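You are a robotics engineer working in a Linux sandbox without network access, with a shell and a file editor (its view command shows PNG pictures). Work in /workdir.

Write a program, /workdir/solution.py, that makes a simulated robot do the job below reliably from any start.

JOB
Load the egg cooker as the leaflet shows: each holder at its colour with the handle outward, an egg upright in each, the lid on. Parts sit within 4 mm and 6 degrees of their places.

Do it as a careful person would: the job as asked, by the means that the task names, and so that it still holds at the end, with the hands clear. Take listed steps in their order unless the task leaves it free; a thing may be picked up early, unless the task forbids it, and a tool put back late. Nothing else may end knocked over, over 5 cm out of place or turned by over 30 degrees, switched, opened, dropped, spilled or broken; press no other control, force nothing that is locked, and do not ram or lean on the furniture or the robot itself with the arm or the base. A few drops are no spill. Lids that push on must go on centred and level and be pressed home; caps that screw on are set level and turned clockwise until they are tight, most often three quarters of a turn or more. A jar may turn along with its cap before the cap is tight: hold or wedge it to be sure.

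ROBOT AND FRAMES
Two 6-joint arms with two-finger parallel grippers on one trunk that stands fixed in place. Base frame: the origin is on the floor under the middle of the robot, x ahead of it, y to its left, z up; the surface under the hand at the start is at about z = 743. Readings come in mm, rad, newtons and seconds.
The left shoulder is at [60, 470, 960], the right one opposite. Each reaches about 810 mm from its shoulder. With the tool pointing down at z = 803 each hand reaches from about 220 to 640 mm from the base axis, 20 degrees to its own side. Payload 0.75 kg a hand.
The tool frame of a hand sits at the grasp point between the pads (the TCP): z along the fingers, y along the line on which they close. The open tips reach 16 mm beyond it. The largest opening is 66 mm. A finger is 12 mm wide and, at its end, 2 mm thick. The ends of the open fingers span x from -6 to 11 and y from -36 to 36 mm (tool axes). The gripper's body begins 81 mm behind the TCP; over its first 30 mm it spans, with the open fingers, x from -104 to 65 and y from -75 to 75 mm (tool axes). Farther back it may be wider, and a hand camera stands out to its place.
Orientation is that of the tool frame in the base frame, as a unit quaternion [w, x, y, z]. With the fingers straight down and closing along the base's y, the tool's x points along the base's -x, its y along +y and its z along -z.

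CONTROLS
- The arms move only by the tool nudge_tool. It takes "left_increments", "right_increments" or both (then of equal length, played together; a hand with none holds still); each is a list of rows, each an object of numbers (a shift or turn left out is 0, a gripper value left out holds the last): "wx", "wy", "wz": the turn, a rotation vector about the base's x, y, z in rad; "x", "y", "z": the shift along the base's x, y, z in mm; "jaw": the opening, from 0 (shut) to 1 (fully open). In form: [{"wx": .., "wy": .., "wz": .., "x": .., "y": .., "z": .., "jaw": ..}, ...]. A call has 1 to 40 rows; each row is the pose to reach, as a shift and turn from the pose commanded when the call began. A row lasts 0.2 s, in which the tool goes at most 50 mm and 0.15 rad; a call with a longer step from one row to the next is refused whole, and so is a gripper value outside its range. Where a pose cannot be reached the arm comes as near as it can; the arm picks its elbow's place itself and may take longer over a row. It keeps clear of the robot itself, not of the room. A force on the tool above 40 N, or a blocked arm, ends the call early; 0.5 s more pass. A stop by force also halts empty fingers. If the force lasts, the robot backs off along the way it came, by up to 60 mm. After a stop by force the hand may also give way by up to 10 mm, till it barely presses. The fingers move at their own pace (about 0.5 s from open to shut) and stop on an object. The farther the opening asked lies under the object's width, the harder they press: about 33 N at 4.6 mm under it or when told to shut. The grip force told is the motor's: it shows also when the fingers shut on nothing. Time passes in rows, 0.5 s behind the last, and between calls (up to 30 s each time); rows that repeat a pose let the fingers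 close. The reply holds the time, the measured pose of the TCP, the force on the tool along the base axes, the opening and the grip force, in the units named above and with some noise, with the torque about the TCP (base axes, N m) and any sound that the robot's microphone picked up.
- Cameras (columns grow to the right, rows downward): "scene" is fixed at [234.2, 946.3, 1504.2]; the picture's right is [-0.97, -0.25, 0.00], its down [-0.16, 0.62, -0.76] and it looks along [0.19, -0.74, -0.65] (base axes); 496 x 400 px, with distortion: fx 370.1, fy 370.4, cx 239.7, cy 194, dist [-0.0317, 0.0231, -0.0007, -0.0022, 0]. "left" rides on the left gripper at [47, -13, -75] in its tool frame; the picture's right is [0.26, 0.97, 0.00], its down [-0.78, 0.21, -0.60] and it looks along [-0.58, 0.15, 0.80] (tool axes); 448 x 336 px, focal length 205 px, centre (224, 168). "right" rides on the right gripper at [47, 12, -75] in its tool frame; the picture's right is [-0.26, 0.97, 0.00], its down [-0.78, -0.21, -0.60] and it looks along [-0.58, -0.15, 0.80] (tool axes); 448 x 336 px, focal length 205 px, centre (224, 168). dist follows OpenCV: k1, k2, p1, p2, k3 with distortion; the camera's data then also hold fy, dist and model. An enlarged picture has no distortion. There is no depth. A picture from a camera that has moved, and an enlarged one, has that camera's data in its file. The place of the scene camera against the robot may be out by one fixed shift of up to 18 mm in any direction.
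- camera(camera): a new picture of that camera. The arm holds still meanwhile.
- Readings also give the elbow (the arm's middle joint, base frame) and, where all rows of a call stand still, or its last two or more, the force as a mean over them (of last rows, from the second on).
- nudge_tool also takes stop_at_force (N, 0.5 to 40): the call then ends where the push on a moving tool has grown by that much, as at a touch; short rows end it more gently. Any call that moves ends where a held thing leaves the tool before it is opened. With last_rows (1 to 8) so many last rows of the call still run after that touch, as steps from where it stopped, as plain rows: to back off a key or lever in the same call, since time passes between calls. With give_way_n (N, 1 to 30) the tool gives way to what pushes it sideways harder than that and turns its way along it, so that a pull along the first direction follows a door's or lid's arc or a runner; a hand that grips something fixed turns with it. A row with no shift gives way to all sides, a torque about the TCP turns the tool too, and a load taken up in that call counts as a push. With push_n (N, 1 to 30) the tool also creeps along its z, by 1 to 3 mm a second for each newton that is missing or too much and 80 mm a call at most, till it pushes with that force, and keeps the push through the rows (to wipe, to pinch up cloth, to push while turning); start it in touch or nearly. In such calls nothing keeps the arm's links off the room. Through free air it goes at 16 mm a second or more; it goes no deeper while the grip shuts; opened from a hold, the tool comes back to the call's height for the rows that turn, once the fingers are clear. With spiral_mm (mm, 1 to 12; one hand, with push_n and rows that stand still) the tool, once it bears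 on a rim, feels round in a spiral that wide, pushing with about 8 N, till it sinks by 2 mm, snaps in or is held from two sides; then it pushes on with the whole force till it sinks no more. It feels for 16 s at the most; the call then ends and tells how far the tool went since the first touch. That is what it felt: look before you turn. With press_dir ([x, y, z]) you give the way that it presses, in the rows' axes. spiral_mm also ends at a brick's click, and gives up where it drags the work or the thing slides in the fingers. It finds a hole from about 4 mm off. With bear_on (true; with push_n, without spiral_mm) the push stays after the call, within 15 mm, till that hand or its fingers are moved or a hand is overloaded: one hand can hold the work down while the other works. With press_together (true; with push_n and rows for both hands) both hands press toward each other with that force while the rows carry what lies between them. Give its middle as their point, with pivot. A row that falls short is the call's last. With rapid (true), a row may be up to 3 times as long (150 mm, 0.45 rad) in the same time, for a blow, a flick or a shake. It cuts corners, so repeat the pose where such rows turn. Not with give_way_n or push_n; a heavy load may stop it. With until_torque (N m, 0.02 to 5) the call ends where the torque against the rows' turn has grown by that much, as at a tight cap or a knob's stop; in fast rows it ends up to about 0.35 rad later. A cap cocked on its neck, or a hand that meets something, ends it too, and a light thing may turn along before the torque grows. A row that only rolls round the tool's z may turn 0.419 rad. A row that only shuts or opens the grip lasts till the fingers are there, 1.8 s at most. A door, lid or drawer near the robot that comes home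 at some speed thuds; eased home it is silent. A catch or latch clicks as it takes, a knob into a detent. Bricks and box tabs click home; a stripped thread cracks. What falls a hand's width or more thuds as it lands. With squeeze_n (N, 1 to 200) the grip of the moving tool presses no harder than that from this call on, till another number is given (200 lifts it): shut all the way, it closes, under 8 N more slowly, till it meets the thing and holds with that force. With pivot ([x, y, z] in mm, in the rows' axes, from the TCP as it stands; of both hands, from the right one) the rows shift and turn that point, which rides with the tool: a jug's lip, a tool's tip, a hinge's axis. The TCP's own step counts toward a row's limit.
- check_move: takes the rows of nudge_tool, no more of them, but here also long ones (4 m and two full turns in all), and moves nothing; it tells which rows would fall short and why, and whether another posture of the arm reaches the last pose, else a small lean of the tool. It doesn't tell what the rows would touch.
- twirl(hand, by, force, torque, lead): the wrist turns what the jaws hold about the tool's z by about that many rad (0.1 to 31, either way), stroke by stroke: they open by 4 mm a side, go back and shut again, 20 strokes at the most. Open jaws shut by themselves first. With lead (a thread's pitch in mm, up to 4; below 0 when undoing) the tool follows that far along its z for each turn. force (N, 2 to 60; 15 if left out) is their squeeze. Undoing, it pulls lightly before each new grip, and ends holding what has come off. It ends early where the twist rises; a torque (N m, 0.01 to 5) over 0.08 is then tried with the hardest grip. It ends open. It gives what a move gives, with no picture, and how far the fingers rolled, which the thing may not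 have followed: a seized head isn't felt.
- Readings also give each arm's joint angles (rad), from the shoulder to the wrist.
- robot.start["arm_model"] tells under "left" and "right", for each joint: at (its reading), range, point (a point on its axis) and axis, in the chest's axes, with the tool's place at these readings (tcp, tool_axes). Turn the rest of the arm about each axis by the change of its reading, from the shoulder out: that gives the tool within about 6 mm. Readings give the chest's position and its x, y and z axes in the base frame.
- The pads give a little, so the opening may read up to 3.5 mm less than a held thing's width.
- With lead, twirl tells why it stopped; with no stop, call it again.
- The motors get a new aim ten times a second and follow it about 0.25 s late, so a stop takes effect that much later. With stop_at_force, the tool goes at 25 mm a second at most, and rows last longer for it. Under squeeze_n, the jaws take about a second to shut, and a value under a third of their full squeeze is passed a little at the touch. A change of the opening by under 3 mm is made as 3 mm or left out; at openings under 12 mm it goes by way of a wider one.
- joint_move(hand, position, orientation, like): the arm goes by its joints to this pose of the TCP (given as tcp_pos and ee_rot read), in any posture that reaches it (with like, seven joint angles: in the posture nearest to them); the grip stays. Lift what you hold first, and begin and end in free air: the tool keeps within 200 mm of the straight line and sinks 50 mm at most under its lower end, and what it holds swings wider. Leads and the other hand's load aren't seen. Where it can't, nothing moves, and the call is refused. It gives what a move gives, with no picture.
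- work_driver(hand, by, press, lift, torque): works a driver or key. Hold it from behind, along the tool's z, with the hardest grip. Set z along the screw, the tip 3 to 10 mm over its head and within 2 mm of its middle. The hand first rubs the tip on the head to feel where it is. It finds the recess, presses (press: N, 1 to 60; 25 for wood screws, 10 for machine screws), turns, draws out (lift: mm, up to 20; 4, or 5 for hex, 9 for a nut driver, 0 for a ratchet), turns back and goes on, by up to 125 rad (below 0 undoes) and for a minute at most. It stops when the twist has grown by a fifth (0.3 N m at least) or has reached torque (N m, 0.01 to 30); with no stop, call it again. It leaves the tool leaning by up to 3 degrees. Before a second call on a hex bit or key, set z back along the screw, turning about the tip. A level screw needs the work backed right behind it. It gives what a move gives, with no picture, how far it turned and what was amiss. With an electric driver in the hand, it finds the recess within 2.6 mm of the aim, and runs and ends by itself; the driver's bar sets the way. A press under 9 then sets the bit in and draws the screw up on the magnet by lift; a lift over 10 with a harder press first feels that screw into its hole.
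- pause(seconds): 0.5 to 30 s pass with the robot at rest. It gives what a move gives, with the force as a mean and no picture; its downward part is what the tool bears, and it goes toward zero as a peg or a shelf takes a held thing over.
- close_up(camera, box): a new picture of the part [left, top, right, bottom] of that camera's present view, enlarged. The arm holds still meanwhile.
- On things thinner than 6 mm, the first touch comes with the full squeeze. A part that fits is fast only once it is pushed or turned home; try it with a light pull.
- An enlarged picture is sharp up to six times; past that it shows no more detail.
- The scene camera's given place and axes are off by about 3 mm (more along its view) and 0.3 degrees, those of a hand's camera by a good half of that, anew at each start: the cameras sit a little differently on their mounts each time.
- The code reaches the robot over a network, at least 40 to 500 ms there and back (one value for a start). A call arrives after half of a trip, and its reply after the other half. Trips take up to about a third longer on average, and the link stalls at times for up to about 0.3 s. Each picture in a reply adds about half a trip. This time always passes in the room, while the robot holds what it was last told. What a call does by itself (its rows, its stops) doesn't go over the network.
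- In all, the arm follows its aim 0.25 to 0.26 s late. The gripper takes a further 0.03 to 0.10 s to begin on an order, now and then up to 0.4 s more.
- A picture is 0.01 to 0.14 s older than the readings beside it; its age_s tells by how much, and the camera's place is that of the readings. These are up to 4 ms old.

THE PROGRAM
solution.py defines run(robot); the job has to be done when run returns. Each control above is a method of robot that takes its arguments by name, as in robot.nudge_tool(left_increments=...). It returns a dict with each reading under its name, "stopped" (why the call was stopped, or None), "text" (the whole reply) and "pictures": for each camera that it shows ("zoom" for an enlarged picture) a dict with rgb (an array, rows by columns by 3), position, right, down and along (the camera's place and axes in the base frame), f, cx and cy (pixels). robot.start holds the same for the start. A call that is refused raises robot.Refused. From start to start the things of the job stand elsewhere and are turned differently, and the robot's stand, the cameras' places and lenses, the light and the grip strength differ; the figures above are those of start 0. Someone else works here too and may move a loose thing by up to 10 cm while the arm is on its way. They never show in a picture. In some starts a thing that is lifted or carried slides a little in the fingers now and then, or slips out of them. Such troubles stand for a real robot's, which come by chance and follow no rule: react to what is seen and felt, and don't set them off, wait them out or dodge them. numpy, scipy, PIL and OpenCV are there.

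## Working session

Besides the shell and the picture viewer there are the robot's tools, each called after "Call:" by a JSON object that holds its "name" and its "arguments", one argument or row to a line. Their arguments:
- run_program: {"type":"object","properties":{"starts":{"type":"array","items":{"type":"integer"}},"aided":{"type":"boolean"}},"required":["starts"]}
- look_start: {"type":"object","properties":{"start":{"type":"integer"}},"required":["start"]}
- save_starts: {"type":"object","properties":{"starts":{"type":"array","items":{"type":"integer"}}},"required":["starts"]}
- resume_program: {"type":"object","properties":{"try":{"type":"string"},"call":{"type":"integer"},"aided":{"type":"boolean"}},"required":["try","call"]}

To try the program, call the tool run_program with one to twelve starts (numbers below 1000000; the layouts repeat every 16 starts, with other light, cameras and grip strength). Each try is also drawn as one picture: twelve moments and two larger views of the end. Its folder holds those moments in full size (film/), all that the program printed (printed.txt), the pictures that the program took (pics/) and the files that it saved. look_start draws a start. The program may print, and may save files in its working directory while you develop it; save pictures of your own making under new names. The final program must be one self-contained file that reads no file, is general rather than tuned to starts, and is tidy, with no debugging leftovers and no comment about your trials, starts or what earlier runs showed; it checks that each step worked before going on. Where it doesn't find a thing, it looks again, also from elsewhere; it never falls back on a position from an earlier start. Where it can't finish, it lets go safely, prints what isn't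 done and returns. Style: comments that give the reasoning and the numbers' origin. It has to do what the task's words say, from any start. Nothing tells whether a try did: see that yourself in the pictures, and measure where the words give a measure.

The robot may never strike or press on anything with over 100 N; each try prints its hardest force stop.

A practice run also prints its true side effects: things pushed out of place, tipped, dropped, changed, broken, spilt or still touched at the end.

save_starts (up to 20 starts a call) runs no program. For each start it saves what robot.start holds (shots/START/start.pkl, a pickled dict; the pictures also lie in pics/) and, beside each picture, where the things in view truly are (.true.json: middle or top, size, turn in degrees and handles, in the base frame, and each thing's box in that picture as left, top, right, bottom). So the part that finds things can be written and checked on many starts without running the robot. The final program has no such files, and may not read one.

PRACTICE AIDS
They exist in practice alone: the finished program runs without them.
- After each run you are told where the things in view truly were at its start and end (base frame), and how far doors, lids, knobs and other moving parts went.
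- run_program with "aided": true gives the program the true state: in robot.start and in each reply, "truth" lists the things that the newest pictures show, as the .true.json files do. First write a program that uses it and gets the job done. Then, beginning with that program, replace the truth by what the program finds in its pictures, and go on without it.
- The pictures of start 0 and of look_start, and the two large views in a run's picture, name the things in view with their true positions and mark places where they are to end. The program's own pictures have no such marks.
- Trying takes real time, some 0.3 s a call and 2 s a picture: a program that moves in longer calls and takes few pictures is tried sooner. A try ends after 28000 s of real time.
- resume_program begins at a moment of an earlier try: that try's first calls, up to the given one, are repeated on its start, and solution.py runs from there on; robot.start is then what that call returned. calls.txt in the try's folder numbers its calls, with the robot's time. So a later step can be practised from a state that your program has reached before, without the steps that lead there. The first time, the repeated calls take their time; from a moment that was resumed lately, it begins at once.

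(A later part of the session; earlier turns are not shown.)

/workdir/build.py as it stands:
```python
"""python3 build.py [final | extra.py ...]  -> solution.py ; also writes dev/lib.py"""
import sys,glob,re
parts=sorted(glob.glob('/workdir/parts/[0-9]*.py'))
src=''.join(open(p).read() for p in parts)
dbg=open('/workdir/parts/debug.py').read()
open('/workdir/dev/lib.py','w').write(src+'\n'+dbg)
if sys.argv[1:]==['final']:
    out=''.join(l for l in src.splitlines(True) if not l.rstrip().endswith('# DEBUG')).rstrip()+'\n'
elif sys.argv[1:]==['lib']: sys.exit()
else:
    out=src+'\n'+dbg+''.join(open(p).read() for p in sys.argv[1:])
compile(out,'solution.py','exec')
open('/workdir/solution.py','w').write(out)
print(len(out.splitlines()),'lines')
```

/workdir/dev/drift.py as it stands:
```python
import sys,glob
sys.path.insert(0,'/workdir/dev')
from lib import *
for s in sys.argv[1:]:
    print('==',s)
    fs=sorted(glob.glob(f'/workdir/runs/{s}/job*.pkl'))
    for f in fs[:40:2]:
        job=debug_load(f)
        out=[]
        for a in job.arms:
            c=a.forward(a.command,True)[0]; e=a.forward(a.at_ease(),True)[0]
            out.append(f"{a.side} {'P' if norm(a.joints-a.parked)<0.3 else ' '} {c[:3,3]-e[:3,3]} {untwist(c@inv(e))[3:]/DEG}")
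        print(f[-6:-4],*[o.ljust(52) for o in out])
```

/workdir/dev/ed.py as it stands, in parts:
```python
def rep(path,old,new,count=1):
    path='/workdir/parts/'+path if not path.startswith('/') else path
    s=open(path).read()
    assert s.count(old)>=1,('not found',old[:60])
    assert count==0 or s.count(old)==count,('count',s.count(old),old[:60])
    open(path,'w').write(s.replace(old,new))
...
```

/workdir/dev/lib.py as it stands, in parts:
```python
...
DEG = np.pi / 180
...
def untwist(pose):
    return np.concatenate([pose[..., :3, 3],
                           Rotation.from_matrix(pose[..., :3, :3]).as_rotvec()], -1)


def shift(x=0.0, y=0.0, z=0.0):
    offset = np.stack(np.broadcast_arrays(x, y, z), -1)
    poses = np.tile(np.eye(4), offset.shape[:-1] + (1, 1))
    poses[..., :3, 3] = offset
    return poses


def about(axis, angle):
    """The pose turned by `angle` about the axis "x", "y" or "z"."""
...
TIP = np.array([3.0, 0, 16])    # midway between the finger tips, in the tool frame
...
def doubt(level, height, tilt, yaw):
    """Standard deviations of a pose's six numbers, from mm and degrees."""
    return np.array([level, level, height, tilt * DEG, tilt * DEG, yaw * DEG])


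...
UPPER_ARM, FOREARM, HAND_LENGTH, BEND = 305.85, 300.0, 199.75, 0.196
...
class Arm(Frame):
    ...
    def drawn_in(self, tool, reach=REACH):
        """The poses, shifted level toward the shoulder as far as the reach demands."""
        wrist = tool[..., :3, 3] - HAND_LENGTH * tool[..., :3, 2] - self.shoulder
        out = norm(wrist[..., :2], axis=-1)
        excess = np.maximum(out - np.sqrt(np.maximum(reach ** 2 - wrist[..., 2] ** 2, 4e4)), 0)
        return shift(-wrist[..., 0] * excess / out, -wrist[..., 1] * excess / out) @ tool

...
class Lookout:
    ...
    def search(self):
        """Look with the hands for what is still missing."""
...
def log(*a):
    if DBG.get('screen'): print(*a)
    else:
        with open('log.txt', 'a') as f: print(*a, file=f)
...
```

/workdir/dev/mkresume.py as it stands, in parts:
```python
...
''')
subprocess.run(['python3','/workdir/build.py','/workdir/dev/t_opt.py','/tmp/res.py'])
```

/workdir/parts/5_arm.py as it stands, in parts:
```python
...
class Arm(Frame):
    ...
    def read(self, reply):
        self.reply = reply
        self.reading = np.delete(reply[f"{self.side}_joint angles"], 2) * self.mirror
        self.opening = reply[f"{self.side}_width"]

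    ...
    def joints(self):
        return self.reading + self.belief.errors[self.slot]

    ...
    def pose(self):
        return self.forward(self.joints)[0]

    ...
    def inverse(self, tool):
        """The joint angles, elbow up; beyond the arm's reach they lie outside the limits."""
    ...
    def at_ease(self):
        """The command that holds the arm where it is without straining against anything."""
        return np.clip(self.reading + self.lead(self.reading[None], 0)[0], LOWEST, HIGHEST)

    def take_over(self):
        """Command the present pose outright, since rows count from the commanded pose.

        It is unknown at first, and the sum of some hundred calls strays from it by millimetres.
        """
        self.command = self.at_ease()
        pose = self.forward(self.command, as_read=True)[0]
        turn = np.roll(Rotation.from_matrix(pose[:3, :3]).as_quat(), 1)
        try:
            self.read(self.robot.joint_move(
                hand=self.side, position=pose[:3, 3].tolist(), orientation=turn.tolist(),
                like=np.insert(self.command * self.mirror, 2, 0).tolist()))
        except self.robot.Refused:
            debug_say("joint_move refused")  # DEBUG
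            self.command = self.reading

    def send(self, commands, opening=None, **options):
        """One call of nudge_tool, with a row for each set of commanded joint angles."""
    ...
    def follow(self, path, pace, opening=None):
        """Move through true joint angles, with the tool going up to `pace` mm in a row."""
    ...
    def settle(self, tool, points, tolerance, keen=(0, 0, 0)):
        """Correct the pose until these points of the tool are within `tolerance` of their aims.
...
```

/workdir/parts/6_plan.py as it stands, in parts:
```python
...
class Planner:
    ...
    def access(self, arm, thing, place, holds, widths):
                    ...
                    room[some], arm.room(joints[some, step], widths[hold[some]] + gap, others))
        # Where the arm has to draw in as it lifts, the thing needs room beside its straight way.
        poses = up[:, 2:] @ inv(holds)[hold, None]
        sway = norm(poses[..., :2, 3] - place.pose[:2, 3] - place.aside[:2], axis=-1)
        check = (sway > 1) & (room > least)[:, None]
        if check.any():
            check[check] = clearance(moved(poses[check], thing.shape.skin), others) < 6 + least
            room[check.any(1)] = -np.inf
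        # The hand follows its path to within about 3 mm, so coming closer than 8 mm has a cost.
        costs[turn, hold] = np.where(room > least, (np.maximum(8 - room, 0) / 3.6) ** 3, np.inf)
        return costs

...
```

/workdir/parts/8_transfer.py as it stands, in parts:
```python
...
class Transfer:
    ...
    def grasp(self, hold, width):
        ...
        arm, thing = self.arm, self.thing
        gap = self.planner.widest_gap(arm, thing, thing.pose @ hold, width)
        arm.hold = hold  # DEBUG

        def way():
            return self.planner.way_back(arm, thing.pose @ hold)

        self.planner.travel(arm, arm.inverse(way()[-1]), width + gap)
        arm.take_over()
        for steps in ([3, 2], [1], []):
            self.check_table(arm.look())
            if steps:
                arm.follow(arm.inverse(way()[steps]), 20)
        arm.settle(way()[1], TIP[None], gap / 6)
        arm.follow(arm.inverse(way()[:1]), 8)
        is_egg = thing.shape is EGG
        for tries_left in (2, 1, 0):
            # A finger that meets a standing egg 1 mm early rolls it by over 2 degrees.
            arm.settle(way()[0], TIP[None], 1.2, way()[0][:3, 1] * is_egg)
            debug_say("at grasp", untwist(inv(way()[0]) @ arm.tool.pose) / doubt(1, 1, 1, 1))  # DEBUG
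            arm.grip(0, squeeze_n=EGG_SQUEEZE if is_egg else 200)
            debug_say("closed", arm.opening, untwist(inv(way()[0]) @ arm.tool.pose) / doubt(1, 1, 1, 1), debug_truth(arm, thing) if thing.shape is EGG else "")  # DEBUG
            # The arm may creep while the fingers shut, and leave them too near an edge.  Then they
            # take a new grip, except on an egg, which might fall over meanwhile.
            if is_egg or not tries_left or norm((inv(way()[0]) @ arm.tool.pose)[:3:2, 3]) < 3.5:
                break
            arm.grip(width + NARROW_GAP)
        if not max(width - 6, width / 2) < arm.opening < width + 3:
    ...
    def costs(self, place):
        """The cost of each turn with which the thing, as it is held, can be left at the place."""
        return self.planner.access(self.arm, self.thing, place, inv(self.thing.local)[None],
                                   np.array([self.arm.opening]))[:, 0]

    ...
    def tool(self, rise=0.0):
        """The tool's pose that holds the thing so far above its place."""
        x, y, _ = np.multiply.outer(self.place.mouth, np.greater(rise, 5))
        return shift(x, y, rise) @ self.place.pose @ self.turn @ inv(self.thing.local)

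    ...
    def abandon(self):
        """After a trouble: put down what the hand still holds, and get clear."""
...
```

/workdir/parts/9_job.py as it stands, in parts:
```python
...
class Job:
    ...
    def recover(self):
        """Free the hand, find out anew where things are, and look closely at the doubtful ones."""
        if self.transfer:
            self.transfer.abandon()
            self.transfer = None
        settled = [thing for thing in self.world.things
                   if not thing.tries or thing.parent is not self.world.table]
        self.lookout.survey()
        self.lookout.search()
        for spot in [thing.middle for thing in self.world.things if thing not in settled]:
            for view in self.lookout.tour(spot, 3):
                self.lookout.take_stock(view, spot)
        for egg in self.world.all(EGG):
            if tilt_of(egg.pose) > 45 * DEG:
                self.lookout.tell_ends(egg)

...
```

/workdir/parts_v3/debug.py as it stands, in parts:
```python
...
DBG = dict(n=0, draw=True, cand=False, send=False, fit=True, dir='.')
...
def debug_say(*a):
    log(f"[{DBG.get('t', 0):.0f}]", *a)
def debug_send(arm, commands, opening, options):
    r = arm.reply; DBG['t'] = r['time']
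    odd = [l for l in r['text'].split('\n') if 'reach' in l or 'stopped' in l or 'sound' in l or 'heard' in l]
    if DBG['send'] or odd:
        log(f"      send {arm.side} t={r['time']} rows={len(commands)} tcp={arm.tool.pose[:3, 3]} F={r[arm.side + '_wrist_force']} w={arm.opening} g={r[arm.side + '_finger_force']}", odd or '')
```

```bash
cd /workdir && export OMP_NUM_THREADS=1 && python3 dev/drift.py 029_start10 029_start5 029_start0| cut -c1-110; grep -n "joint_move" runs/029_start14/calls.txt | head -3 | cut -c1-200; grep -h "send" runs/029_start10/log.txt runs/029_start5/log.txt runs/029_start0/log.txt | cut -c1-250
```

```text
== 029_start10
00 left P [-2.1 -1.  -2.8] [ 0.2 -0.1  0.8]             right   [ 0.1  3.1 -3.4] [ 0.1  0.5 -0.2]           
02 left   [ 3.  -4.3 13.1] [-0.7 -1.1 -0.2]             right P [-2.4  0.8 -0.1] [ 0.1  0.1 -0.1]           
04 left P [-0.9  0.7  6. ] [ 0.8 -0.1  0.6]             right   [ 1.6  2.6 10.5] [ 0.9 -0.4  0. ]           
06 left P [-0.9  0.7  6. ] [ 0.8 -0.1  0.6]             right   [ 0.1 -1.   3.7] [ 0.4 -0.3  0.4]           
08 left P [-0.4 -0.3 -2.5] [-0.3  0.1  0.2]             right   [ 0.8  1.8 -5.6] [-0.4  0.3  0.1]           
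10 left P [-2.3  1.8  3.2] [ 0.8 -0.3  0.8]             right   [ 0.9  3.5 12.8] [ 1.4 -0.8 -0.2]           
12 left   [ 2.1  0.4 -6.4] [0.3 0.4 0.2]                right P [ 0.1  2.4 -2.1] [ 0.1 -0.1 -0.8]           
14 left   [ 0.4  0.5 11.7] [-0.5 -1.  -0. ]             right P [-1.1  3.3 -1.7] [-0.1  0.1  0.1]           
16 left   [ 2.3  0.6 13. ] [-0.7 -1.   0.5]             right P [-2.8  0.9 -1.6] [-0.2  0.1  0. ]           
18 left   [-1.4  0.3  7.1] [-0.3 -0.1 -0.3]             right P [-0.7  1.7 -1.7] [ 0.1  0.1 -0.1]           
20 left   [ 1.3 -0.1 11. ] [-0.7 -0.7 -0.3]             right P [-0.6  2.6 -2.5] [0.  0.1 0.1]              
22 left   [-0.9  0.5  9.7] [-0.5 -0.6  0.3]             right P [-0.2  1.9  1. ] [-0.1 -0.2 -0.5]           
24 left   [ 0.3  2.2 11.3] [-0.7 -0.7  0.4]             right P [-3.1  1.7 -2. ] [-0.  -0.2 -0.6]           
26 left   [ 1.   0.6 -5.5] [ 0.5  0.5 -0.3]             right P [-1.8  1.3 -2.6] [ 0.2 -0.4 -0.7]           
28 left   [-0.3  2.3  6.2] [-0.   0.2  0.5]             right P [-1.8  1.3 -2.6] [ 0.2 -0.4 -0.7]           
== 029_start5
00 left   [ 1.   1.6 -2.5] [-0.8  0.  -0.3]             right P [-3.9  2.8  0.7] [ 0.   0.2 -0.8]           
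02 left   [2.4 0.2 8.5] [-0.3 -0.6  0. ]                right P [-3.9  2.8  0.7] [ 0.   0.2 -0.8]           
04 left P [-0.9 -0.6 -0.3] [ 0.1 -0.4  0.1]             right   [0.6 1.5 7.2] [ 0.6 -0.2 -0.5]              
06 left P [-1.4 -2.4 -4.4] [-0.1  0.   0.4]             right   [-0.9 -0.7 10.6] [ 1.1 -0.5  0.1]           
08 left P [-4.9  0.9  7.6] [ 0.7  0.1 -0.1]             right   [-0.2  0.4  9.8] [ 0.6 -0.2  0.1]           
10 left   [1.7 0.4 8.6] [-0.7 -1.1  0.5]                right P [-1.3  3.4 -0.3] [ 0.1 -0.  -0.1]           
12 left   [1.6 0.  8.8] [-0.6 -1.1  0.2]                right P [-1.  -0.2 -0.4] [ 0.1  0.1 -0.1]           
14 left   [ 0.2  0.8 10.8] [-0.8 -0.8  0.2]             right P [-4.1  1.6 -3.1] [0.1 0.1 0. ]              
16 left   [-1.1  0.7  9.1] [-0.4 -0.7 -0.7]             right P [-2.7  2.1 -1.3] [ 0.   0.  -0.2]           
18 left   [-1.   0.1  7. ] [-0.7 -0.8 -0.4]             right P [-1.4  1.4 -1.4] [ 0.2 -0.3 -0.9]           
20 left   [ 0.8  1.4 11.4] [-0.8 -0.8  0.2]             right P [-2.7  2.6 -0.7] [ 0.2 -0.2 -0.8]           
22 left   [1.3 0.6 2.8] [-0.2 -0.1  0.5]                right P [-0.3  1.6 -1.4] [ 0.2 -0.4 -0.7]           
24 left   [0.1 0.7 7.5] [-0.5 -0.6  0. ]                right P [-1.5  2.1 -0.9] [ 0.  -0.2 -0.7]           
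26 left P [-2.5  1.9  5.2] [0.9 0.  0.1]                right   [0.3 2.3 9.8] [ 0.9 -0.6 -0.4]              
28 left   [1.3 2.2 7.8] [-0.6 -1.1  0.3]                right P [-2.8  1.  -1.4] [-0.1  0.4 -0. ]           
== 029_start0
00 left   [ 4.4  1.  -7.1] [-0.1  0.6  0.4]             right P [-0.7 -0.7  3.9] [-0.3 -0.5 -0.6]           
02 left   [ 2.6 -1.2 11.2] [-0.8 -1.1  0.1]             right P [-0.7 -0.7  3.9] [-0.3 -0.5 -0.6]           
04 left P [-1.4  0.8  2.1] [ 0.4 -0.   0.2]             right   [ 0.3  1.8 13.7] [ 0.5 -0.8  0.2]           
06 left   [ 2.2 -2.3 -2.8] [-0.1  0.1  0.2]             right P [-3.6 -1.6  3.7] [-0.7 -0.1 -1. ]           
08 left   [ 2.1 -0.7 -5.4] [0.1 0.3 0.2]                right P [-3.5  0.1 -3.8] [ 0.1  0.  -0.3]           
10 left   [ 0.2 -0.1  7.8] [-0.7 -0.7  0.1]             right P [-1.8  4.  -1. ] [ 0.1 -0.1 -0.8]           
12 left   [ 0.9 -1.3  8.4] [-0.6 -0.6  0.1]             right P [-0.9  2.3 -2.8] [ 0.3 -0.2 -0.7]           
14 left   [ 0.4  0.9 10.9] [-0.7 -0.7  0.3]             right P [-1.2 -0.1 -0.3] [-0.   0.1 -0.3]           
16 left   [ 1.4 -0.9 10.9] [-0.9 -1.1 -0.3]             right P [-2.1  1.2 -2.6] [ 0.2  0.1 -0.3]           
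18 left   [1.  2.1 6.2] [-0.3 -0.7 -0.3]                right P [-0.9  0.8 -3. ] [ 0.3 -0.  -0.3]           
20 left   [ 1.2 -1.4 11.9] [-0.8 -0.9 -0. ]             right P [-2.   1.3 -2.8] [ 0.3 -0.  -0.1]           
22 left   [ 0.4 -1.4 10.7] [-0.7 -0.7  0.2]             right P [-1.8  1.4 -1.6] [ 0.2  0.1 -0.3]           
24 left   [0.1 0.1 5.1] [-0.3 -0.7 -0.1]                right P [-3.4 -0.5  4.9] [-0.8 -0.2 -0.7]           
1:1 0.8 s joint_move
2:2 1.6 s joint_move
658:658 1096.5 s joint_move
```

```bash
cd /workdir/dev && python3 - <<'E'
from ed import *
rep('5_arm.py','''It is unknown at first, and the sum of some hundred calls strays from it by millimetres.''','''That is unknown at first, and a stop of either arm resets it for both.''')
rep('8_transfer.py','''        arm.take_over()
''','')
rep('9_job.py','''        if self.transfer:
            self.transfer.abandon()
            self.transfer = None
''','''        if self.transfer:
            self.transfer.abandon()
            self.transfer = None
        for arm in self.arms:
            arm.take_over()
''')
E
cat > /tmp/t.py <<'E'

def run(robot):
    job=Job(robot)
    for arm in job.arms: arm.take_over()
    for arm in job.arms: arm.follow([np.r_[arm.joints[0], arm.parked[1:]], arm.parked], 35)
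    arm=job.arms[1]
    res={}
    poses=[shift(x,y,930)@about('z',az*DEG)@about('y',np.pi-l*DEG) for x,y,az,l in [(450,-450,0,0),(560,-350,14,0),(620,-280,18,24),(600,-150,30,42),(300,-20,60,0)]]
    for T in poses:
        for mode in ('fast','sq12','steps','steps12'):
            arm.follow([arm.inverse(T@shift(z=-30))],30,66)
            arm.follow([arm.inverse(T)],8); arm.settle(T,TIP[None],1.2)
            p=[arm.tool.pose[:3,3]]
            arm.send(arm.at_ease()[None]); p.append(arm.tool.pose[:3,3])
            sq=12 if '12' in mode else 200
            def ramp(a,b):
                if 'steps' in mode: js=list(np.linspace(a,b,8)[1:])+[b]
                else: js=[b]*3
                arm.read(robot.nudge_tool(right_increments=[dict(jaw=float(j/66)) for j in js],squeeze_n=sq)); p.append(arm.tool.pose[:3,3])
            ramp(66,43)
            arm.send(arm.at_ease()[None]); p.append(arm.tool.pose[:3,3])
            ramp(43,66)
            d=np.diff(p,axis=0)
            print(mode.ljust(8),norm(d,axis=1),d[1],d[3])
E
cd ..; python3 build.py /tmp/t.py
```

```text
2194 lines
```

Call:
{"name": "run_program", "arguments": {
  "starts": [5],
  "aided": true
}}

```text
start 5: the program ran to its end; ended at 201 s after 144 calls; force stops 0; side effects: none; picture: runs/030_start5/film.png
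truly, at the start (base frame, mm): element guard middle [394.0, 415.0, 761.0], turned 84.0 degrees; holder grid middle [784.0, 405.0, 770.0], turned 21.0 degrees; red egg holder middle [563.0, -200.0, 801.0], turned 80.0 degrees; brown egg middle [369.0, -207.0, 772.0], turned -80.0 degrees; yellow egg holder middle [385.0, -75.0, 801.0], turned 104.0 degrees; brown egg middle [444.0, -275.0, 772.0], turned 35.0 degrees; green egg holder middle [616.0, -109.0, 801.0], turned -19.0 degrees; brown egg middle [627.0, -308.0, 778.0], turned -75.0 degrees; blue egg holder middle [459.0, -187.0, 801.0], turned 5.0 degrees; brown egg middle [644.0, -372.0, 778.0], turned -75.0 degrees; white egg holder middle [616.0, -24.0, 801.0], turned 88.0 degrees; brown egg middle [690.0, -291.0, 778.0], turned -75.0 degrees; black egg holder middle [350.0, 42.0, 801.0], turned -58.0 degrees; brown egg middle [708.0, -354.0, 778.0], turned -75.0 degrees; cooker lid middle [676.0, 653.0, 760.0], turned -5.0 degrees
truly, at the end (base frame, mm): element guard middle [394.0, 415.0, 761.0], turned 84.0 degrees; holder grid middle [784.0, 405.0, 770.0], turned 21.0 degrees; red egg holder middle [563.0, -200.0, 801.0], turned 80.0 degrees; brown egg middle [369.0, -207.0, 772.0], turned -80.0 degrees; yellow egg holder middle [385.0, -75.0, 801.0], turned 104.0 degrees; brown egg middle [444.0, -275.0, 772.0], turned 35.0 degrees; green egg holder middle [616.0, -109.0, 801.0], turned -19.0 degrees; brown egg middle [627.0, -308.0, 778.0], turned -75.0 degrees; blue egg holder middle [459.0, -187.0, 801.0], turned 5.0 degrees; brown egg middle [644.0, -372.0, 778.0], turned -75.0 degrees; white egg holder middle [616.0, -24.0, 801.0], turned 88.0 degrees; brown egg middle [690.0, -291.0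, 778.0], turned -75.0 degrees; black egg holder middle [350.0, 42.0, 801.0], turned -58.0 degrees; brown egg middle [708.0, -354.0, 778.0], turned -75.0 degrees; cooker lid middle [676.0, 653.0, 760.0], turned -5.0 degrees
fast     [0.8 0.4 0.  0.5] [-0.4 -0.   0. ] [ 0.4 -0.3 -0. ]
sq12     [1.7 0.6 0.4 0.5] [ 0.3 -0.4  0.3] [ 0.4 -0.3 -0. ]
steps    [1.2 0.8 0.  0.7] [ 0.8  0.  -0. ] [-0.5  0.3  0.3]
steps12  [1.6 0.8 0.  0.6] [-0.1 -0.   0.8] [-0.2 -0.   0.6]
fast     [0.  0.6 0.2 0.4] [-0.6 -0.1  0. ] [ 0.4  0.1 -0. ]
sq12     [0. 0. 0. 0.] [0. 0. 0.] [0. 0. 0.]
steps    [1.2 2.1 0.  0.4] [0.3 0.1 2.1] [-0.4 -0.1  0. ]
steps12  [0.4 2.4 2.1 1.1] [1.  0.6 2.1] [0.7 0.8 0.3]
fast     [1.2 1.1 0.  0.9] [ 1.1  0.2 -0.3] [-0.3 -0.8 -0.2]
sq12     [1.2 1.4 0.8 0.9] [1.2 0.4 0.6] [0.5 0.2 0.7]
steps    [1.9 2.  0.5 1.6] [-0.1 -0.5 -2. ] [-1.2  0.3 -1. ]
steps12  [0.6 0.7 0.  1. ] [ 0.6 -0.1  0.2] [-0.8 -0.6  0.1]
fast     [1.2 0.8 0.  0.6] [-0.5 -0.3 -0.5] [-0.4 -0.2 -0.4]
sq12     [0.3 0.9 0.2 0.9] [-0.7 -0.1 -0.5] [ 0.5 -0.7  0. ]
steps    [0.7 0.8 0.4 1.5] [-0.5 -0.3 -0.5] [-0.7 -0.9 -0.9]
steps12  [1.  1.3 0.1 0.8] [-0.5 -0.9 -0.8] [-0.1 -0.7 -0.4]
fast     [1.  1.4 0.  1.8] [ 0.4 -1.3  0. ] [-1.2 -1.4  0. ]
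sq12     [1.3 1.5 0.2 0.6] [ 1.2  1.  -0. ] [ 0.4 -0.5  0. ]
steps    [1.8 1.5 0.6 1.3] [0.1 0.2 1.5] [0.3 0.5 1.2]
steps12  [0.7 2.2 2.1 0.8] [-0.4 -1.6 -1.5] [-0.1 -0.5 -0.6]
```

```bash
cd /workdir && cat > dev/creep2.py <<'E'
import re,sys,glob,numpy as np
np.set_printoptions(precision=1,suppress=True,linewidth=200)
def vec(s): return np.array([float(x) for x in re.findall(r'-?\d+\.\d*',s)])
for d in sorted(glob.glob(f'/workdir/runs/{sys.argv[1]}_start*')):
    st=0
    for l in open(d+'/log.txt'):
        if ' plan ' in l: plan=l;st=0
        if 'at grasp' in l: a=vec(l.split('grasp')[1])
        if 'closed' in l: b=vec(l.split('[')[2].split(']')[0]); st=1; cl=l
        if 'TROUBLE' in l and 'left the tool' in l: break
        if 'closed' in l and 'truth' in l and np.linalg.norm((b-a)[:3])>3.5:
            e=vec(l.split('est')[1].split(']')[0]);t=vec(l.split('truth')[1].split(']')[0])
            if len(t): print(d[-7:],l.split(']')[0],'EGG lean',vec(re.search(r'lean/roll (.*?\])',plan)[1]),'creep',(b-a)[:3],'truth-est',t-e)
        if 'in hand True' in l and st==1:
            st=0;h=vec(l.split('[')[2].split(']')[0]);lean=vec(re.search(r'lean/roll (.*?\])',plan)[1])[0]*np.pi/180
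            up=lambda v:v[0]*np.sin(lean)-v[2]*np.cos(lean)
            if abs(up(b-a))>2: print(d[-7:],l.split(']')[0],re.search(r'plan (.*?) take',plan)[1],f'tool up at {up(a):.1f} closed {up(b):.1f} measured {-h[2]:.1f}')
E
python3 dev/creep2.py 029
```

```text
_start0 [876 red holder tool up at -0.1 closed -2.2 measured -2.7
_start0 [1358 egg tool up at 0.6 closed -2.4 measured -2.3
_start0 [1543 EGG lean [-24.   0.] creep [-4.4 -0.1 -4.6] truth-est [-2.1  0.1  1.2]
_start0 [1695 egg tool up at 0.3 closed -2.4 measured -1.7
_start0 [1851 lid tool up at 1.4 closed -3.0 measured -2.8
start10 [1917 EGG lean [-0.  0.] creep [2.  2.6 4.3] truth-est [-9.  -0.6 -1.8]
start10 [1922 egg tool up at 1.2 closed -3.1 measured -3.0
start10 [2064 EGG lean [6. 0.] creep [-1.9  2.1  5.7] truth-est [-9.2 -2.2 -2.3]
start10 [2081 EGG lean [6. 0.] creep [-1.5  2.   2.6] truth-est [-9.2 -1.2 -2.3]
start10 [2086 egg tool up at 0.6 closed -2.1 measured -2.5
start11 [627 white holder tool up at -1.1 closed 1.7 measured 1.7
start11 [867 green holder tool up at -1.1 closed 1.3 measured 2.1
start11 [1587 EGG lean [-7.5 33. ] creep [ 0.1  3.8 -2.4] truth-est [-5.8  1.1 -0.7]
start14 [700 blue holder tool up at -0.2 closed -2.4 measured -1.6
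start15 [1158 white holder tool up at 0.3 closed 2.3 measured -1.0
_start5 [745 green holder tool up at 0.7 closed -1.7 measured -1.4
_start5 [894 red holder tool up at 0.3 closed 3.0 measured 4.1
_start5 [1332 EGG lean [-0.  0.] creep [ 1.7 -1.1 -5.9] truth-est [-4.3  0.5 -1.8]
_start5 [1617 EGG lean [18.  0.] creep [-3.   0.4  3.7] truth-est [-4.1 -0.6  0.5]
_start5 [1621 egg tool up at 1.7 closed -2.8 measured -4.0
_start5 [1683 EGG lean [6. 0.] creep [-2.9 -0.3 -5.3] truth-est [-4.1 -2.9  0.5]
_start5 [1695 egg tool up at 0.9 closed 2.9 measured 2.4
_start5 [1756 EGG lean [18.  0.] creep [-2.8  0.   4.2] truth-est [-5.2 -1.6 -1.8]
_start5 [1760 egg tool up at 2.1 closed -2.8 measured -2.8
_start5 [1854 EGG lean [ 8.6 18. ] creep [ 3.  -0.9 -5. ] truth-est [-2.5 -2.6 -1.7]
_start5 [2147 EGG lean [ 8.6 18. ] creep [-2.8  1.  -3.8] truth-est [-5.8 -3.1 -1.6]
_start5 [2155 EGG lean [ 8.6 18. ] creep [-1.9  1.3 -4.6] truth-est [-4.8 -3.1 -1.6]
_start5 [2411 EGG lean [ 8.6 18. ] creep [ 1.7  3.4 -1.5] truth-est [-6.1 -4.7 -1.7]
_start5 [2514 lid tool up at -0.2 closed 2.9 measured 3.0
```

```bash
cd /workdir && awk '$2>440 && $2<468' runs/029_start5/calls.txt | tr '\n' ';'; cat > /tmp/t.py <<'E'

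def run(robot):
    def show(n,r): print(n,r['time'],r['right_tcp_pos'],r['right_joint angles'],r['right_wrist_force'],r['right_width'])
    show('start',robot.start)
    for k in range(3): show('pause',robot.pause(seconds=0.5))
    for j in (0,0,0,0.5,0.5,0,0,0.5,0.5): show(f'jaw {j}',robot.nudge_tool(right_increments=[dict(jaw=j)],squeeze_n=200))
E
python3 build.py /tmp/t.py
```

```text
222 440.9 s nudge_tool;223 446.3 s nudge_tool;224 446.4 s camera;225 448.1 s nudge_tool;226 448.3 s camera;227 449.5 s nudge_tool;228 449.7 s camera;229 451.1 s nudge_tool;230 451.9 s nudge_tool;231 452.8 s nudge_tool;232 454.3 s nudge_tool;233 455.1 s nudge_tool;234 456.5 s nudge_tool;235 457.4 s nudge_tool;236 458.4 s nudge_tool;237 459.8 s nudge_tool;238 460.6 s nudge_tool;239 462.2 s nudge_tool;240 463.3 s nudge_tool;241 464.1 s nudge_tool;242 464.9 s nudge_tool;243 466.4 s nudge_tool;2176 lines
```

Call:
{"name": "resume_program", "arguments": {
  "try": "029_start5",
  "call": 231,
  "aided": true
}}

```text
start 5: the program ran to its end; ended at 464 s after 12 calls; force stops 0; side effects: none; picture: runs/031_start5/film.png
truly, at the start (base frame, mm): element guard middle [394.0, 415.0, 761.0], turned 84.0 degrees; holder grid middle [784.0, 405.0, 770.0], turned 21.0 degrees; red egg holder middle [563.0, -200.0, 801.0], turned 80.0 degrees; brown egg middle [369.0, -207.0, 772.0], turned -80.0 degrees; yellow egg holder middle [385.0, -75.0, 801.0], turned 104.0 degrees; brown egg middle [444.0, -275.0, 772.0], turned 35.0 degrees; green egg holder middle [616.0, -109.0, 801.0], turned -19.0 degrees; brown egg middle [627.0, -308.0, 778.0], turned -75.0 degrees; blue egg holder middle [459.0, -187.0, 801.0], turned 5.0 degrees; brown egg middle [644.0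, -372.0, 778.0], turned -75.0 degrees; white egg holder middle [616.0, -24.0, 801.0], turned 88.0 degrees; brown egg middle [690.0, -291.0, 778.0], turned -75.0 degrees; black egg holder middle [350.0, 42.0, 801.0], turned -58.0 degrees; brown egg middle [708.0, -354.0, 778.0], turned -75.0 degrees; cooker lid middle [676.0, 653.0, 760.0], turned -5.0 degrees
truly, at the end (base frame, mm): element guard middle [512.0, 145.0, 791.0], turned 89.0 degrees; holder grid middle [511.0, 145.0, 812.0], turned -91.0 degrees; red egg holder middle [563.0, -200.0, 801.0], turned 80.0 degrees; brown egg middle [369.0, -207.0, 772.0], turned -80.0 degrees; yellow egg holder middle [385.0, -75.0, 801.0], turned 104.0 degrees; brown egg middle [444.0, -275.0, 772.0], turned 35.0 degrees; green egg holder middle [616.0, -109.0, 801.0], turned -19.0 degrees; brown egg middle [627.0, -308.0, 778.0], turned -75.0 degrees; blue egg holder middle [459.0, -187.0, 801.0], turned 5.0 degrees; brown egg middle [644.0, -372.0, 778.0], turned -75.0 degrees; white egg holder middle [615.0, -23.0, 801.0], turned 88.0 degrees; brown egg middle [690.0, -291.0, 778.0], turned -75.0 degrees; black egg holder middle [552.0, 75.0, 843.0], turned -91.0 degrees; brown egg middle [708.0, -354.0, 778.0], turned -75.0 degrees; cooker lid middle [676.0, 653.0, 760.0], turned -5.0 degrees; leaflet middle [837.0, -1.0, 876.0], turned -85.0 degrees
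start 452.8 [581.5, -19.4, 855.9] [0.867, 1.147, 0.0, 0.517, -0.66, 1.063, -1.972] [-4.4, -5.1, -0.6] 42.0
pause 453.9 [581.5, -19.4, 855.9] [0.867, 1.147, 0.0, 0.517, -0.66, 1.063, -1.972] [-3.3, -3.2, 0.1] 42.0
pause 455.1 [581.5, -19.4, 855.9] [0.867, 1.147, 0.0, 0.517, -0.66, 1.063, -1.972] [-3.0, -3.9, 0.8] 42.0
pause 456.2 [581.5, -19.4, 855.9] [0.867, 1.147, 0.0, 0.517, -0.66, 1.063, -1.972] [-2.2, -3.7, 0.1] 42.0
jaw 0 457.2 [581.6, -17.9, 858.0] [0.867, 1.152, 0.0, 0.496, -0.648, 1.072, -1.981] [2.2, 2.7, 0.2] 16.9
jaw 0 458.0 [581.6, -17.9, 858.0] [0.867, 1.152, 0.0, 0.496, -0.648, 1.072, -1.981] [1.3, 2.6, 0.1] 16.9
jaw 0 458.8 [581.6, -17.9, 858.0] [0.867, 1.152, 0.0, 0.496, -0.648, 1.072, -1.981] [1.3, 1.1, 0.6] 16.9
jaw 0.5 459.9 [581.1, -19.1, 853.8] [0.867, 1.152, 0.0, 0.511, -0.656, 1.063, -1.974] [4.5, 5.2, -0.9] 33.0
jaw 0.5 460.7 [581.1, -19.1, 853.8] [0.867, 1.152, 0.0, 0.511, -0.656, 1.063, -1.974] [4.1, 5.7, -0.1] 33.0
jaw 0 461.7 [581.2, -19.9, 853.7] [0.867, 1.152, 0.0, 0.511, -0.658, 1.066, -1.974] [-2.5, -2.4, 0.5] 16.9
jaw 0 462.6 [581.2, -19.9, 853.7] [0.867, 1.152, 0.0, 0.511, -0.658, 1.066, -1.974] [-2.3, -2.3, 0.5] 16.9
jaw 0.5 463.6 [580.4, -19.7, 853.9] [0.867, 1.152, 0.0, 0.508, -0.653, 1.07, -1.974] [-5.4, -5.7, -0.2] 33.0
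jaw 0.5 464.4 [580.4, -19.7, 853.9] [0.867, 1.152, 0.0, 0.508, -0.653, 1.072, -1.974] [-5.4, -6.4, -1.0] 33.0
```

```bash
cd /workdir && cat > /tmp/t.py <<'E'

def run(robot):
    job=Job(robot)
    for arm in job.arms: arm.take_over()
    for arm in job.arms: arm.follow([np.r_[arm.joints[0], arm.parked[1:]], arm.parked], 35)
    arm=job.arms[1]
    for reach in (596,585,560,500):
        T=arm.drawn_in(shift(800,-300,900)@about('y',np.pi-20*DEG),reach)
        arm.follow([arm.inverse(shift(z=40)@T@shift(z=-30))*0+arm.inverse(arm.drawn_in(shift(z=60)@T))],30,66)
        arm.follow([arm.inverse(T)],8)
        for mode,sq in (('fast',200),('fast',12),('fast',6),('steps',12)):
            d=[]
            for a,b in [(66,40),(40,66)]*4:
                arm.settle(T,TIP[None],1.5)
                arm.send(arm.at_ease()[None]); p=arm.tool.pose[:3,3]
                js=list(np.linspace(a,b,9)[1:])+[b] if mode=='steps' else [b]*3
                arm.read(robot.nudge_tool(right_increments=[dict(jaw=float(j/66)) for j in js],squeeze_n=sq)); d.append(arm.tool.pose[:3,3]-p)
            print(reach,mode,sq,norm(d,axis=1),np.std(d,axis=0))
E
python3 build.py /tmp/t.py
```

```text
2188 lines
```

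Call:
{"name": "run_program", "arguments": {
  "starts": [5],
  "aided": true
}}

```text
start 5: the program ran to its end; ended at 505 s after 384 calls; force stops 0; side effects: none; picture: runs/032_start5/film.png
truly, at the start (base frame, mm): element guard middle [394.0, 415.0, 761.0], turned 84.0 degrees; holder grid middle [784.0, 405.0, 770.0], turned 21.0 degrees; red egg holder middle [563.0, -200.0, 801.0], turned 80.0 degrees; brown egg middle [369.0, -207.0, 772.0], turned -80.0 degrees; yellow egg holder middle [385.0, -75.0, 801.0], turned 104.0 degrees; brown egg middle [444.0, -275.0, 772.0], turned 35.0 degrees; green egg holder middle [616.0, -109.0, 801.0], turned -19.0 degrees; brown egg middle [627.0, -308.0, 778.0], turned -75.0 degrees; blue egg holder middle [459.0, -187.0, 801.0], turned 5.0 degrees; brown egg middle [644.0, -372.0, 778.0], turned -75.0 degrees; white egg holder middle [616.0, -24.0, 801.0], turned 88.0 degrees; brown egg middle [690.0, -291.0, 778.0], turned -75.0 degrees; black egg holder middle [350.0, 42.0, 801.0], turned -58.0 degrees; brown egg middle [708.0, -354.0, 778.0], turned -75.0 degrees; cooker lid middle [676.0, 653.0, 760.0], turned -5.0 degrees
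truly, at the end (base frame, mm): element guard middle [394.0, 415.0, 761.0], turned 84.0 degrees; holder grid middle [784.0, 405.0, 770.0], turned 21.0 degrees; red egg holder middle [563.0, -200.0, 801.0], turned 80.0 degrees; brown egg middle [369.0, -207.0, 772.0], turned -80.0 degrees; yellow egg holder middle [385.0, -75.0, 801.0], turned 104.0 degrees; brown egg middle [444.0, -275.0, 772.0], turned 35.0 degrees; green egg holder middle [616.0, -109.0, 801.0], turned -19.0 degrees; brown egg middle [627.0, -308.0, 778.0], turned -75.0 degrees; blue egg holder middle [459.0, -187.0, 801.0], turned 5.0 degrees; brown egg middle [644.0, -372.0, 778.0], turned -75.0 degrees; white egg holder middle [616.0, -24.0, 801.0], turned 88.0 degrees; brown egg middle [690.0, -291.0, 778.0], turned -75.0 degrees; black egg holder middle [350.0, 42.0, 801.0], turned -58.0 degrees; brown egg middle [708.0, -354.0, 778.0], turned -75.0 degrees; cooker lid middle [676.0, 653.0, 760.0], turned -5.0 degrees; egg board middle [635.0, -340.0, 754.0], turned -75.0 degrees
596 fast 200 [0.  0.6 2.  0.7 0.8 0.9 3.3 1.6] [0.5 0.1 1.5]
596 fast 12 [1.2 3.  7.2 1.2 4.8 4.9 3.8 0.6] [0.6 0.5 3.6]
596 fast 6 [5.5 3.5 6.8 1.5 2.3 1.1 3.7 3.7] [1.1 0.5 3.4]
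596 steps 12 [2.9 1.8 3.8 5.8 4.9 2.1 4.6 6.3] [0.7 0.7 3.9]
585 fast 200 [1.  1.2 4.1 1.1 3.4 2.5 2.1 0.6] [0.7 0.3 1.6]
585 fast 12 [2.  1.6 1.8 3.1 2.5 1.5 1.3 1.6] [0.8 0.5 1.7]
585 fast 6 [1.1 2.2 1.9 1.1 1.7 0.4 0.7 2.2] [0.9 0.3 1. ]
585 steps 12 [2.3 6.1 2.5 0.3 2.  0.8 0.  1.2] [0.8 0.3 2.1]
560 fast 200 [0.9 1.1 1.  2.4 1.4 2.3 1.4 1.2] [1.  0.3 1.1]
560 fast 12 [1.2 1.4 5.6 1.6 4.6 1.4 0.6 2.1] [1.2 0.3 1.5]
560 fast 6 [0.5 1.  0.5 1.3 1.1 1.8 1.4 1.3] [0.9 0.4 0.5]
560 steps 12 [0.9 0.4 4.4 1.4 3.9 0.4 0.9 2.7] [1.2 0.3 1.6]
500 fast 200 [0.4 0.6 0.7 0.8 0.  0.  0.  0. ] [0.3 0.1 0.3]
500 fast 12 [0. 0. 0. 0. 0. 0. 0. 0.] [0. 0. 0.]
500 fast 6 [0. 0. 0. 0. 0. 0. 0. 0.] [0. 0. 0.]
500 steps 12 [0. 0. 0. 0. 0. 0. 0. 0.] [0. 0. 0.]
```

```bash
cd /workdir && grep -n "take_over\|tell_ends\|egg_pinch" parts/*.py | cut -c1-120 && cd dev && export OMP_NUM_THREADS=1 && python3 - <<'E'
from ed import *
rep('6_plan.py','''        # The hand follows its path to within about 3 mm, so coming closer than 8 mm has a cost.
        costs[turn, hold] = np.where(room > least, (np.maximum(8 - room, 0) / 3.6) ** 3, np.inf)
''','''        # The hand follows its path to within about 3 mm, so coming closer than 8 mm has a cost.  So
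        # has a nearly straight elbow, with which the hand creeps by as much while the fingers work.
        risks = (np.maximum(8 - room, 0) / 3.6) ** 3 + (0.42 / (joints[:, 0, 2] - BEND + 1e-3)) ** 3
        costs[turn, hold] = np.where(room > least, risks, np.inf)
''')
rep('debug.py','''    r = arm.reply; DBG['t'] = r['time']
''','''    r = arm.reply; DBG['t'] = r['time']
    if r['time'] > DBG.get('cap', 1e9): raise RuntimeError('time cap of the practice run')
''')
rep('8_transfer.py','''debug_say("at grasp", untwist(inv(way()[0]) @ arm.tool.pose) / doubt(1, 1, 1, 1))''','''debug_say(f"bend {100 * (arm.joints[2] - BEND):.0f}", "at grasp", untwist(inv(way()[0]) @ arm.tool.pose) / doubt(1, 1, 1, 1))''')
open('t_opt.py','w').write('\nDBG.update(settle=False, eggs=False, cap=3600)\n')
E
cd ..; python3 build.py dev/t_opt.py; cd dev; (timeout 560 python3 sim.py 3 4 6 > /tmp/a.txt 2>&1 & timeout 560 python3 sim.py 14 8 2 > /tmp/b.txt 2>&1; wait); cat /tmp/a.txt /tmp/b.txt
```

```text
parts/5_arm.py:155:    def take_over(self):
parts/5_arm.py:187:            self.take_over()
parts/6_plan.py:18:def egg_pinch(short, roll):
parts/6_plan.py:59:    EGG: [egg_pinch(short, roll) for short in (3, 6, 8.5, 10, 11.5) for roll in range(-36, 37, 3)],
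parts/7_look.py:68:    def tell_ends(self, egg):
parts/9_job.py:31:            arm.take_over()
parts/9_job.py:154:            arm.take_over()
parts/9_job.py:164:                self.lookout.tell_ends(egg)
2175 lines
3 L0>0 L0>0 R0L0>7w12 R1L0>3w12 R0L0>1w12 R0>0w12 R0>0w18 R0L0>0w12 R0L0>4(r-15,z6) R0L0>2 R0L0>3 R0L0[16s]>13(r27,z3) R0L0>2 R0L0>7(r6,z8) L0>0
4 L0>0 L1>0 R0L0>5w12 R2L0>2w12 R0L0>0w12 R1L0>0w12 L0>0w12 R1L0>0w12 R0L0>2 R0L0>1 R0[16s]L0>2 R0L0>3 R1L0>1 R1[15s]L0>3(r3,z8) L0>0
6 L0>0 L1>0 L0>4w12 R1L0>1w12 R0L0>0w12 R0>0w12 L0>0w12 R0L0>0w12 R0L0>2 R0L0>1 R0L0>2 R0L0>3 R0L0>1 R1[16s]L0>3 L0>0
14 L0>1 L2>1 R0>9w18 R0L0>4w12 R0L0>3w18 R0>0w12 R0>0w12 R1L0>0w12 R0L0>10(r0,z9) R0L0>2 R0L0>6(r-3,z10) R0L0>13(r-3,z11) R1L0>1 R1L0>11(r-6,z8) L0>0
8 L0>0 L2>0 R0L0>2w12 L1>0w12 R0L0>0w12 L0>0w12 L0>0w12 R0L0>0w12 R0L0>2 R0L0>1 R0[16s]L0>2 R1L0>2 R1L0>1 R1[15s]L0>2 L0>0
2 L0>0 L3>0 R0L0>6w18 R0L0>3w18 R0L0>2w18 R1>0w12 L0>0w12 R0L0>0w12 R0L0>2 R0L0>1 R0L0>2 R0L0>7(r-21,z6) R1L0>1 R2L0>3(r3,z8) L1>0
```

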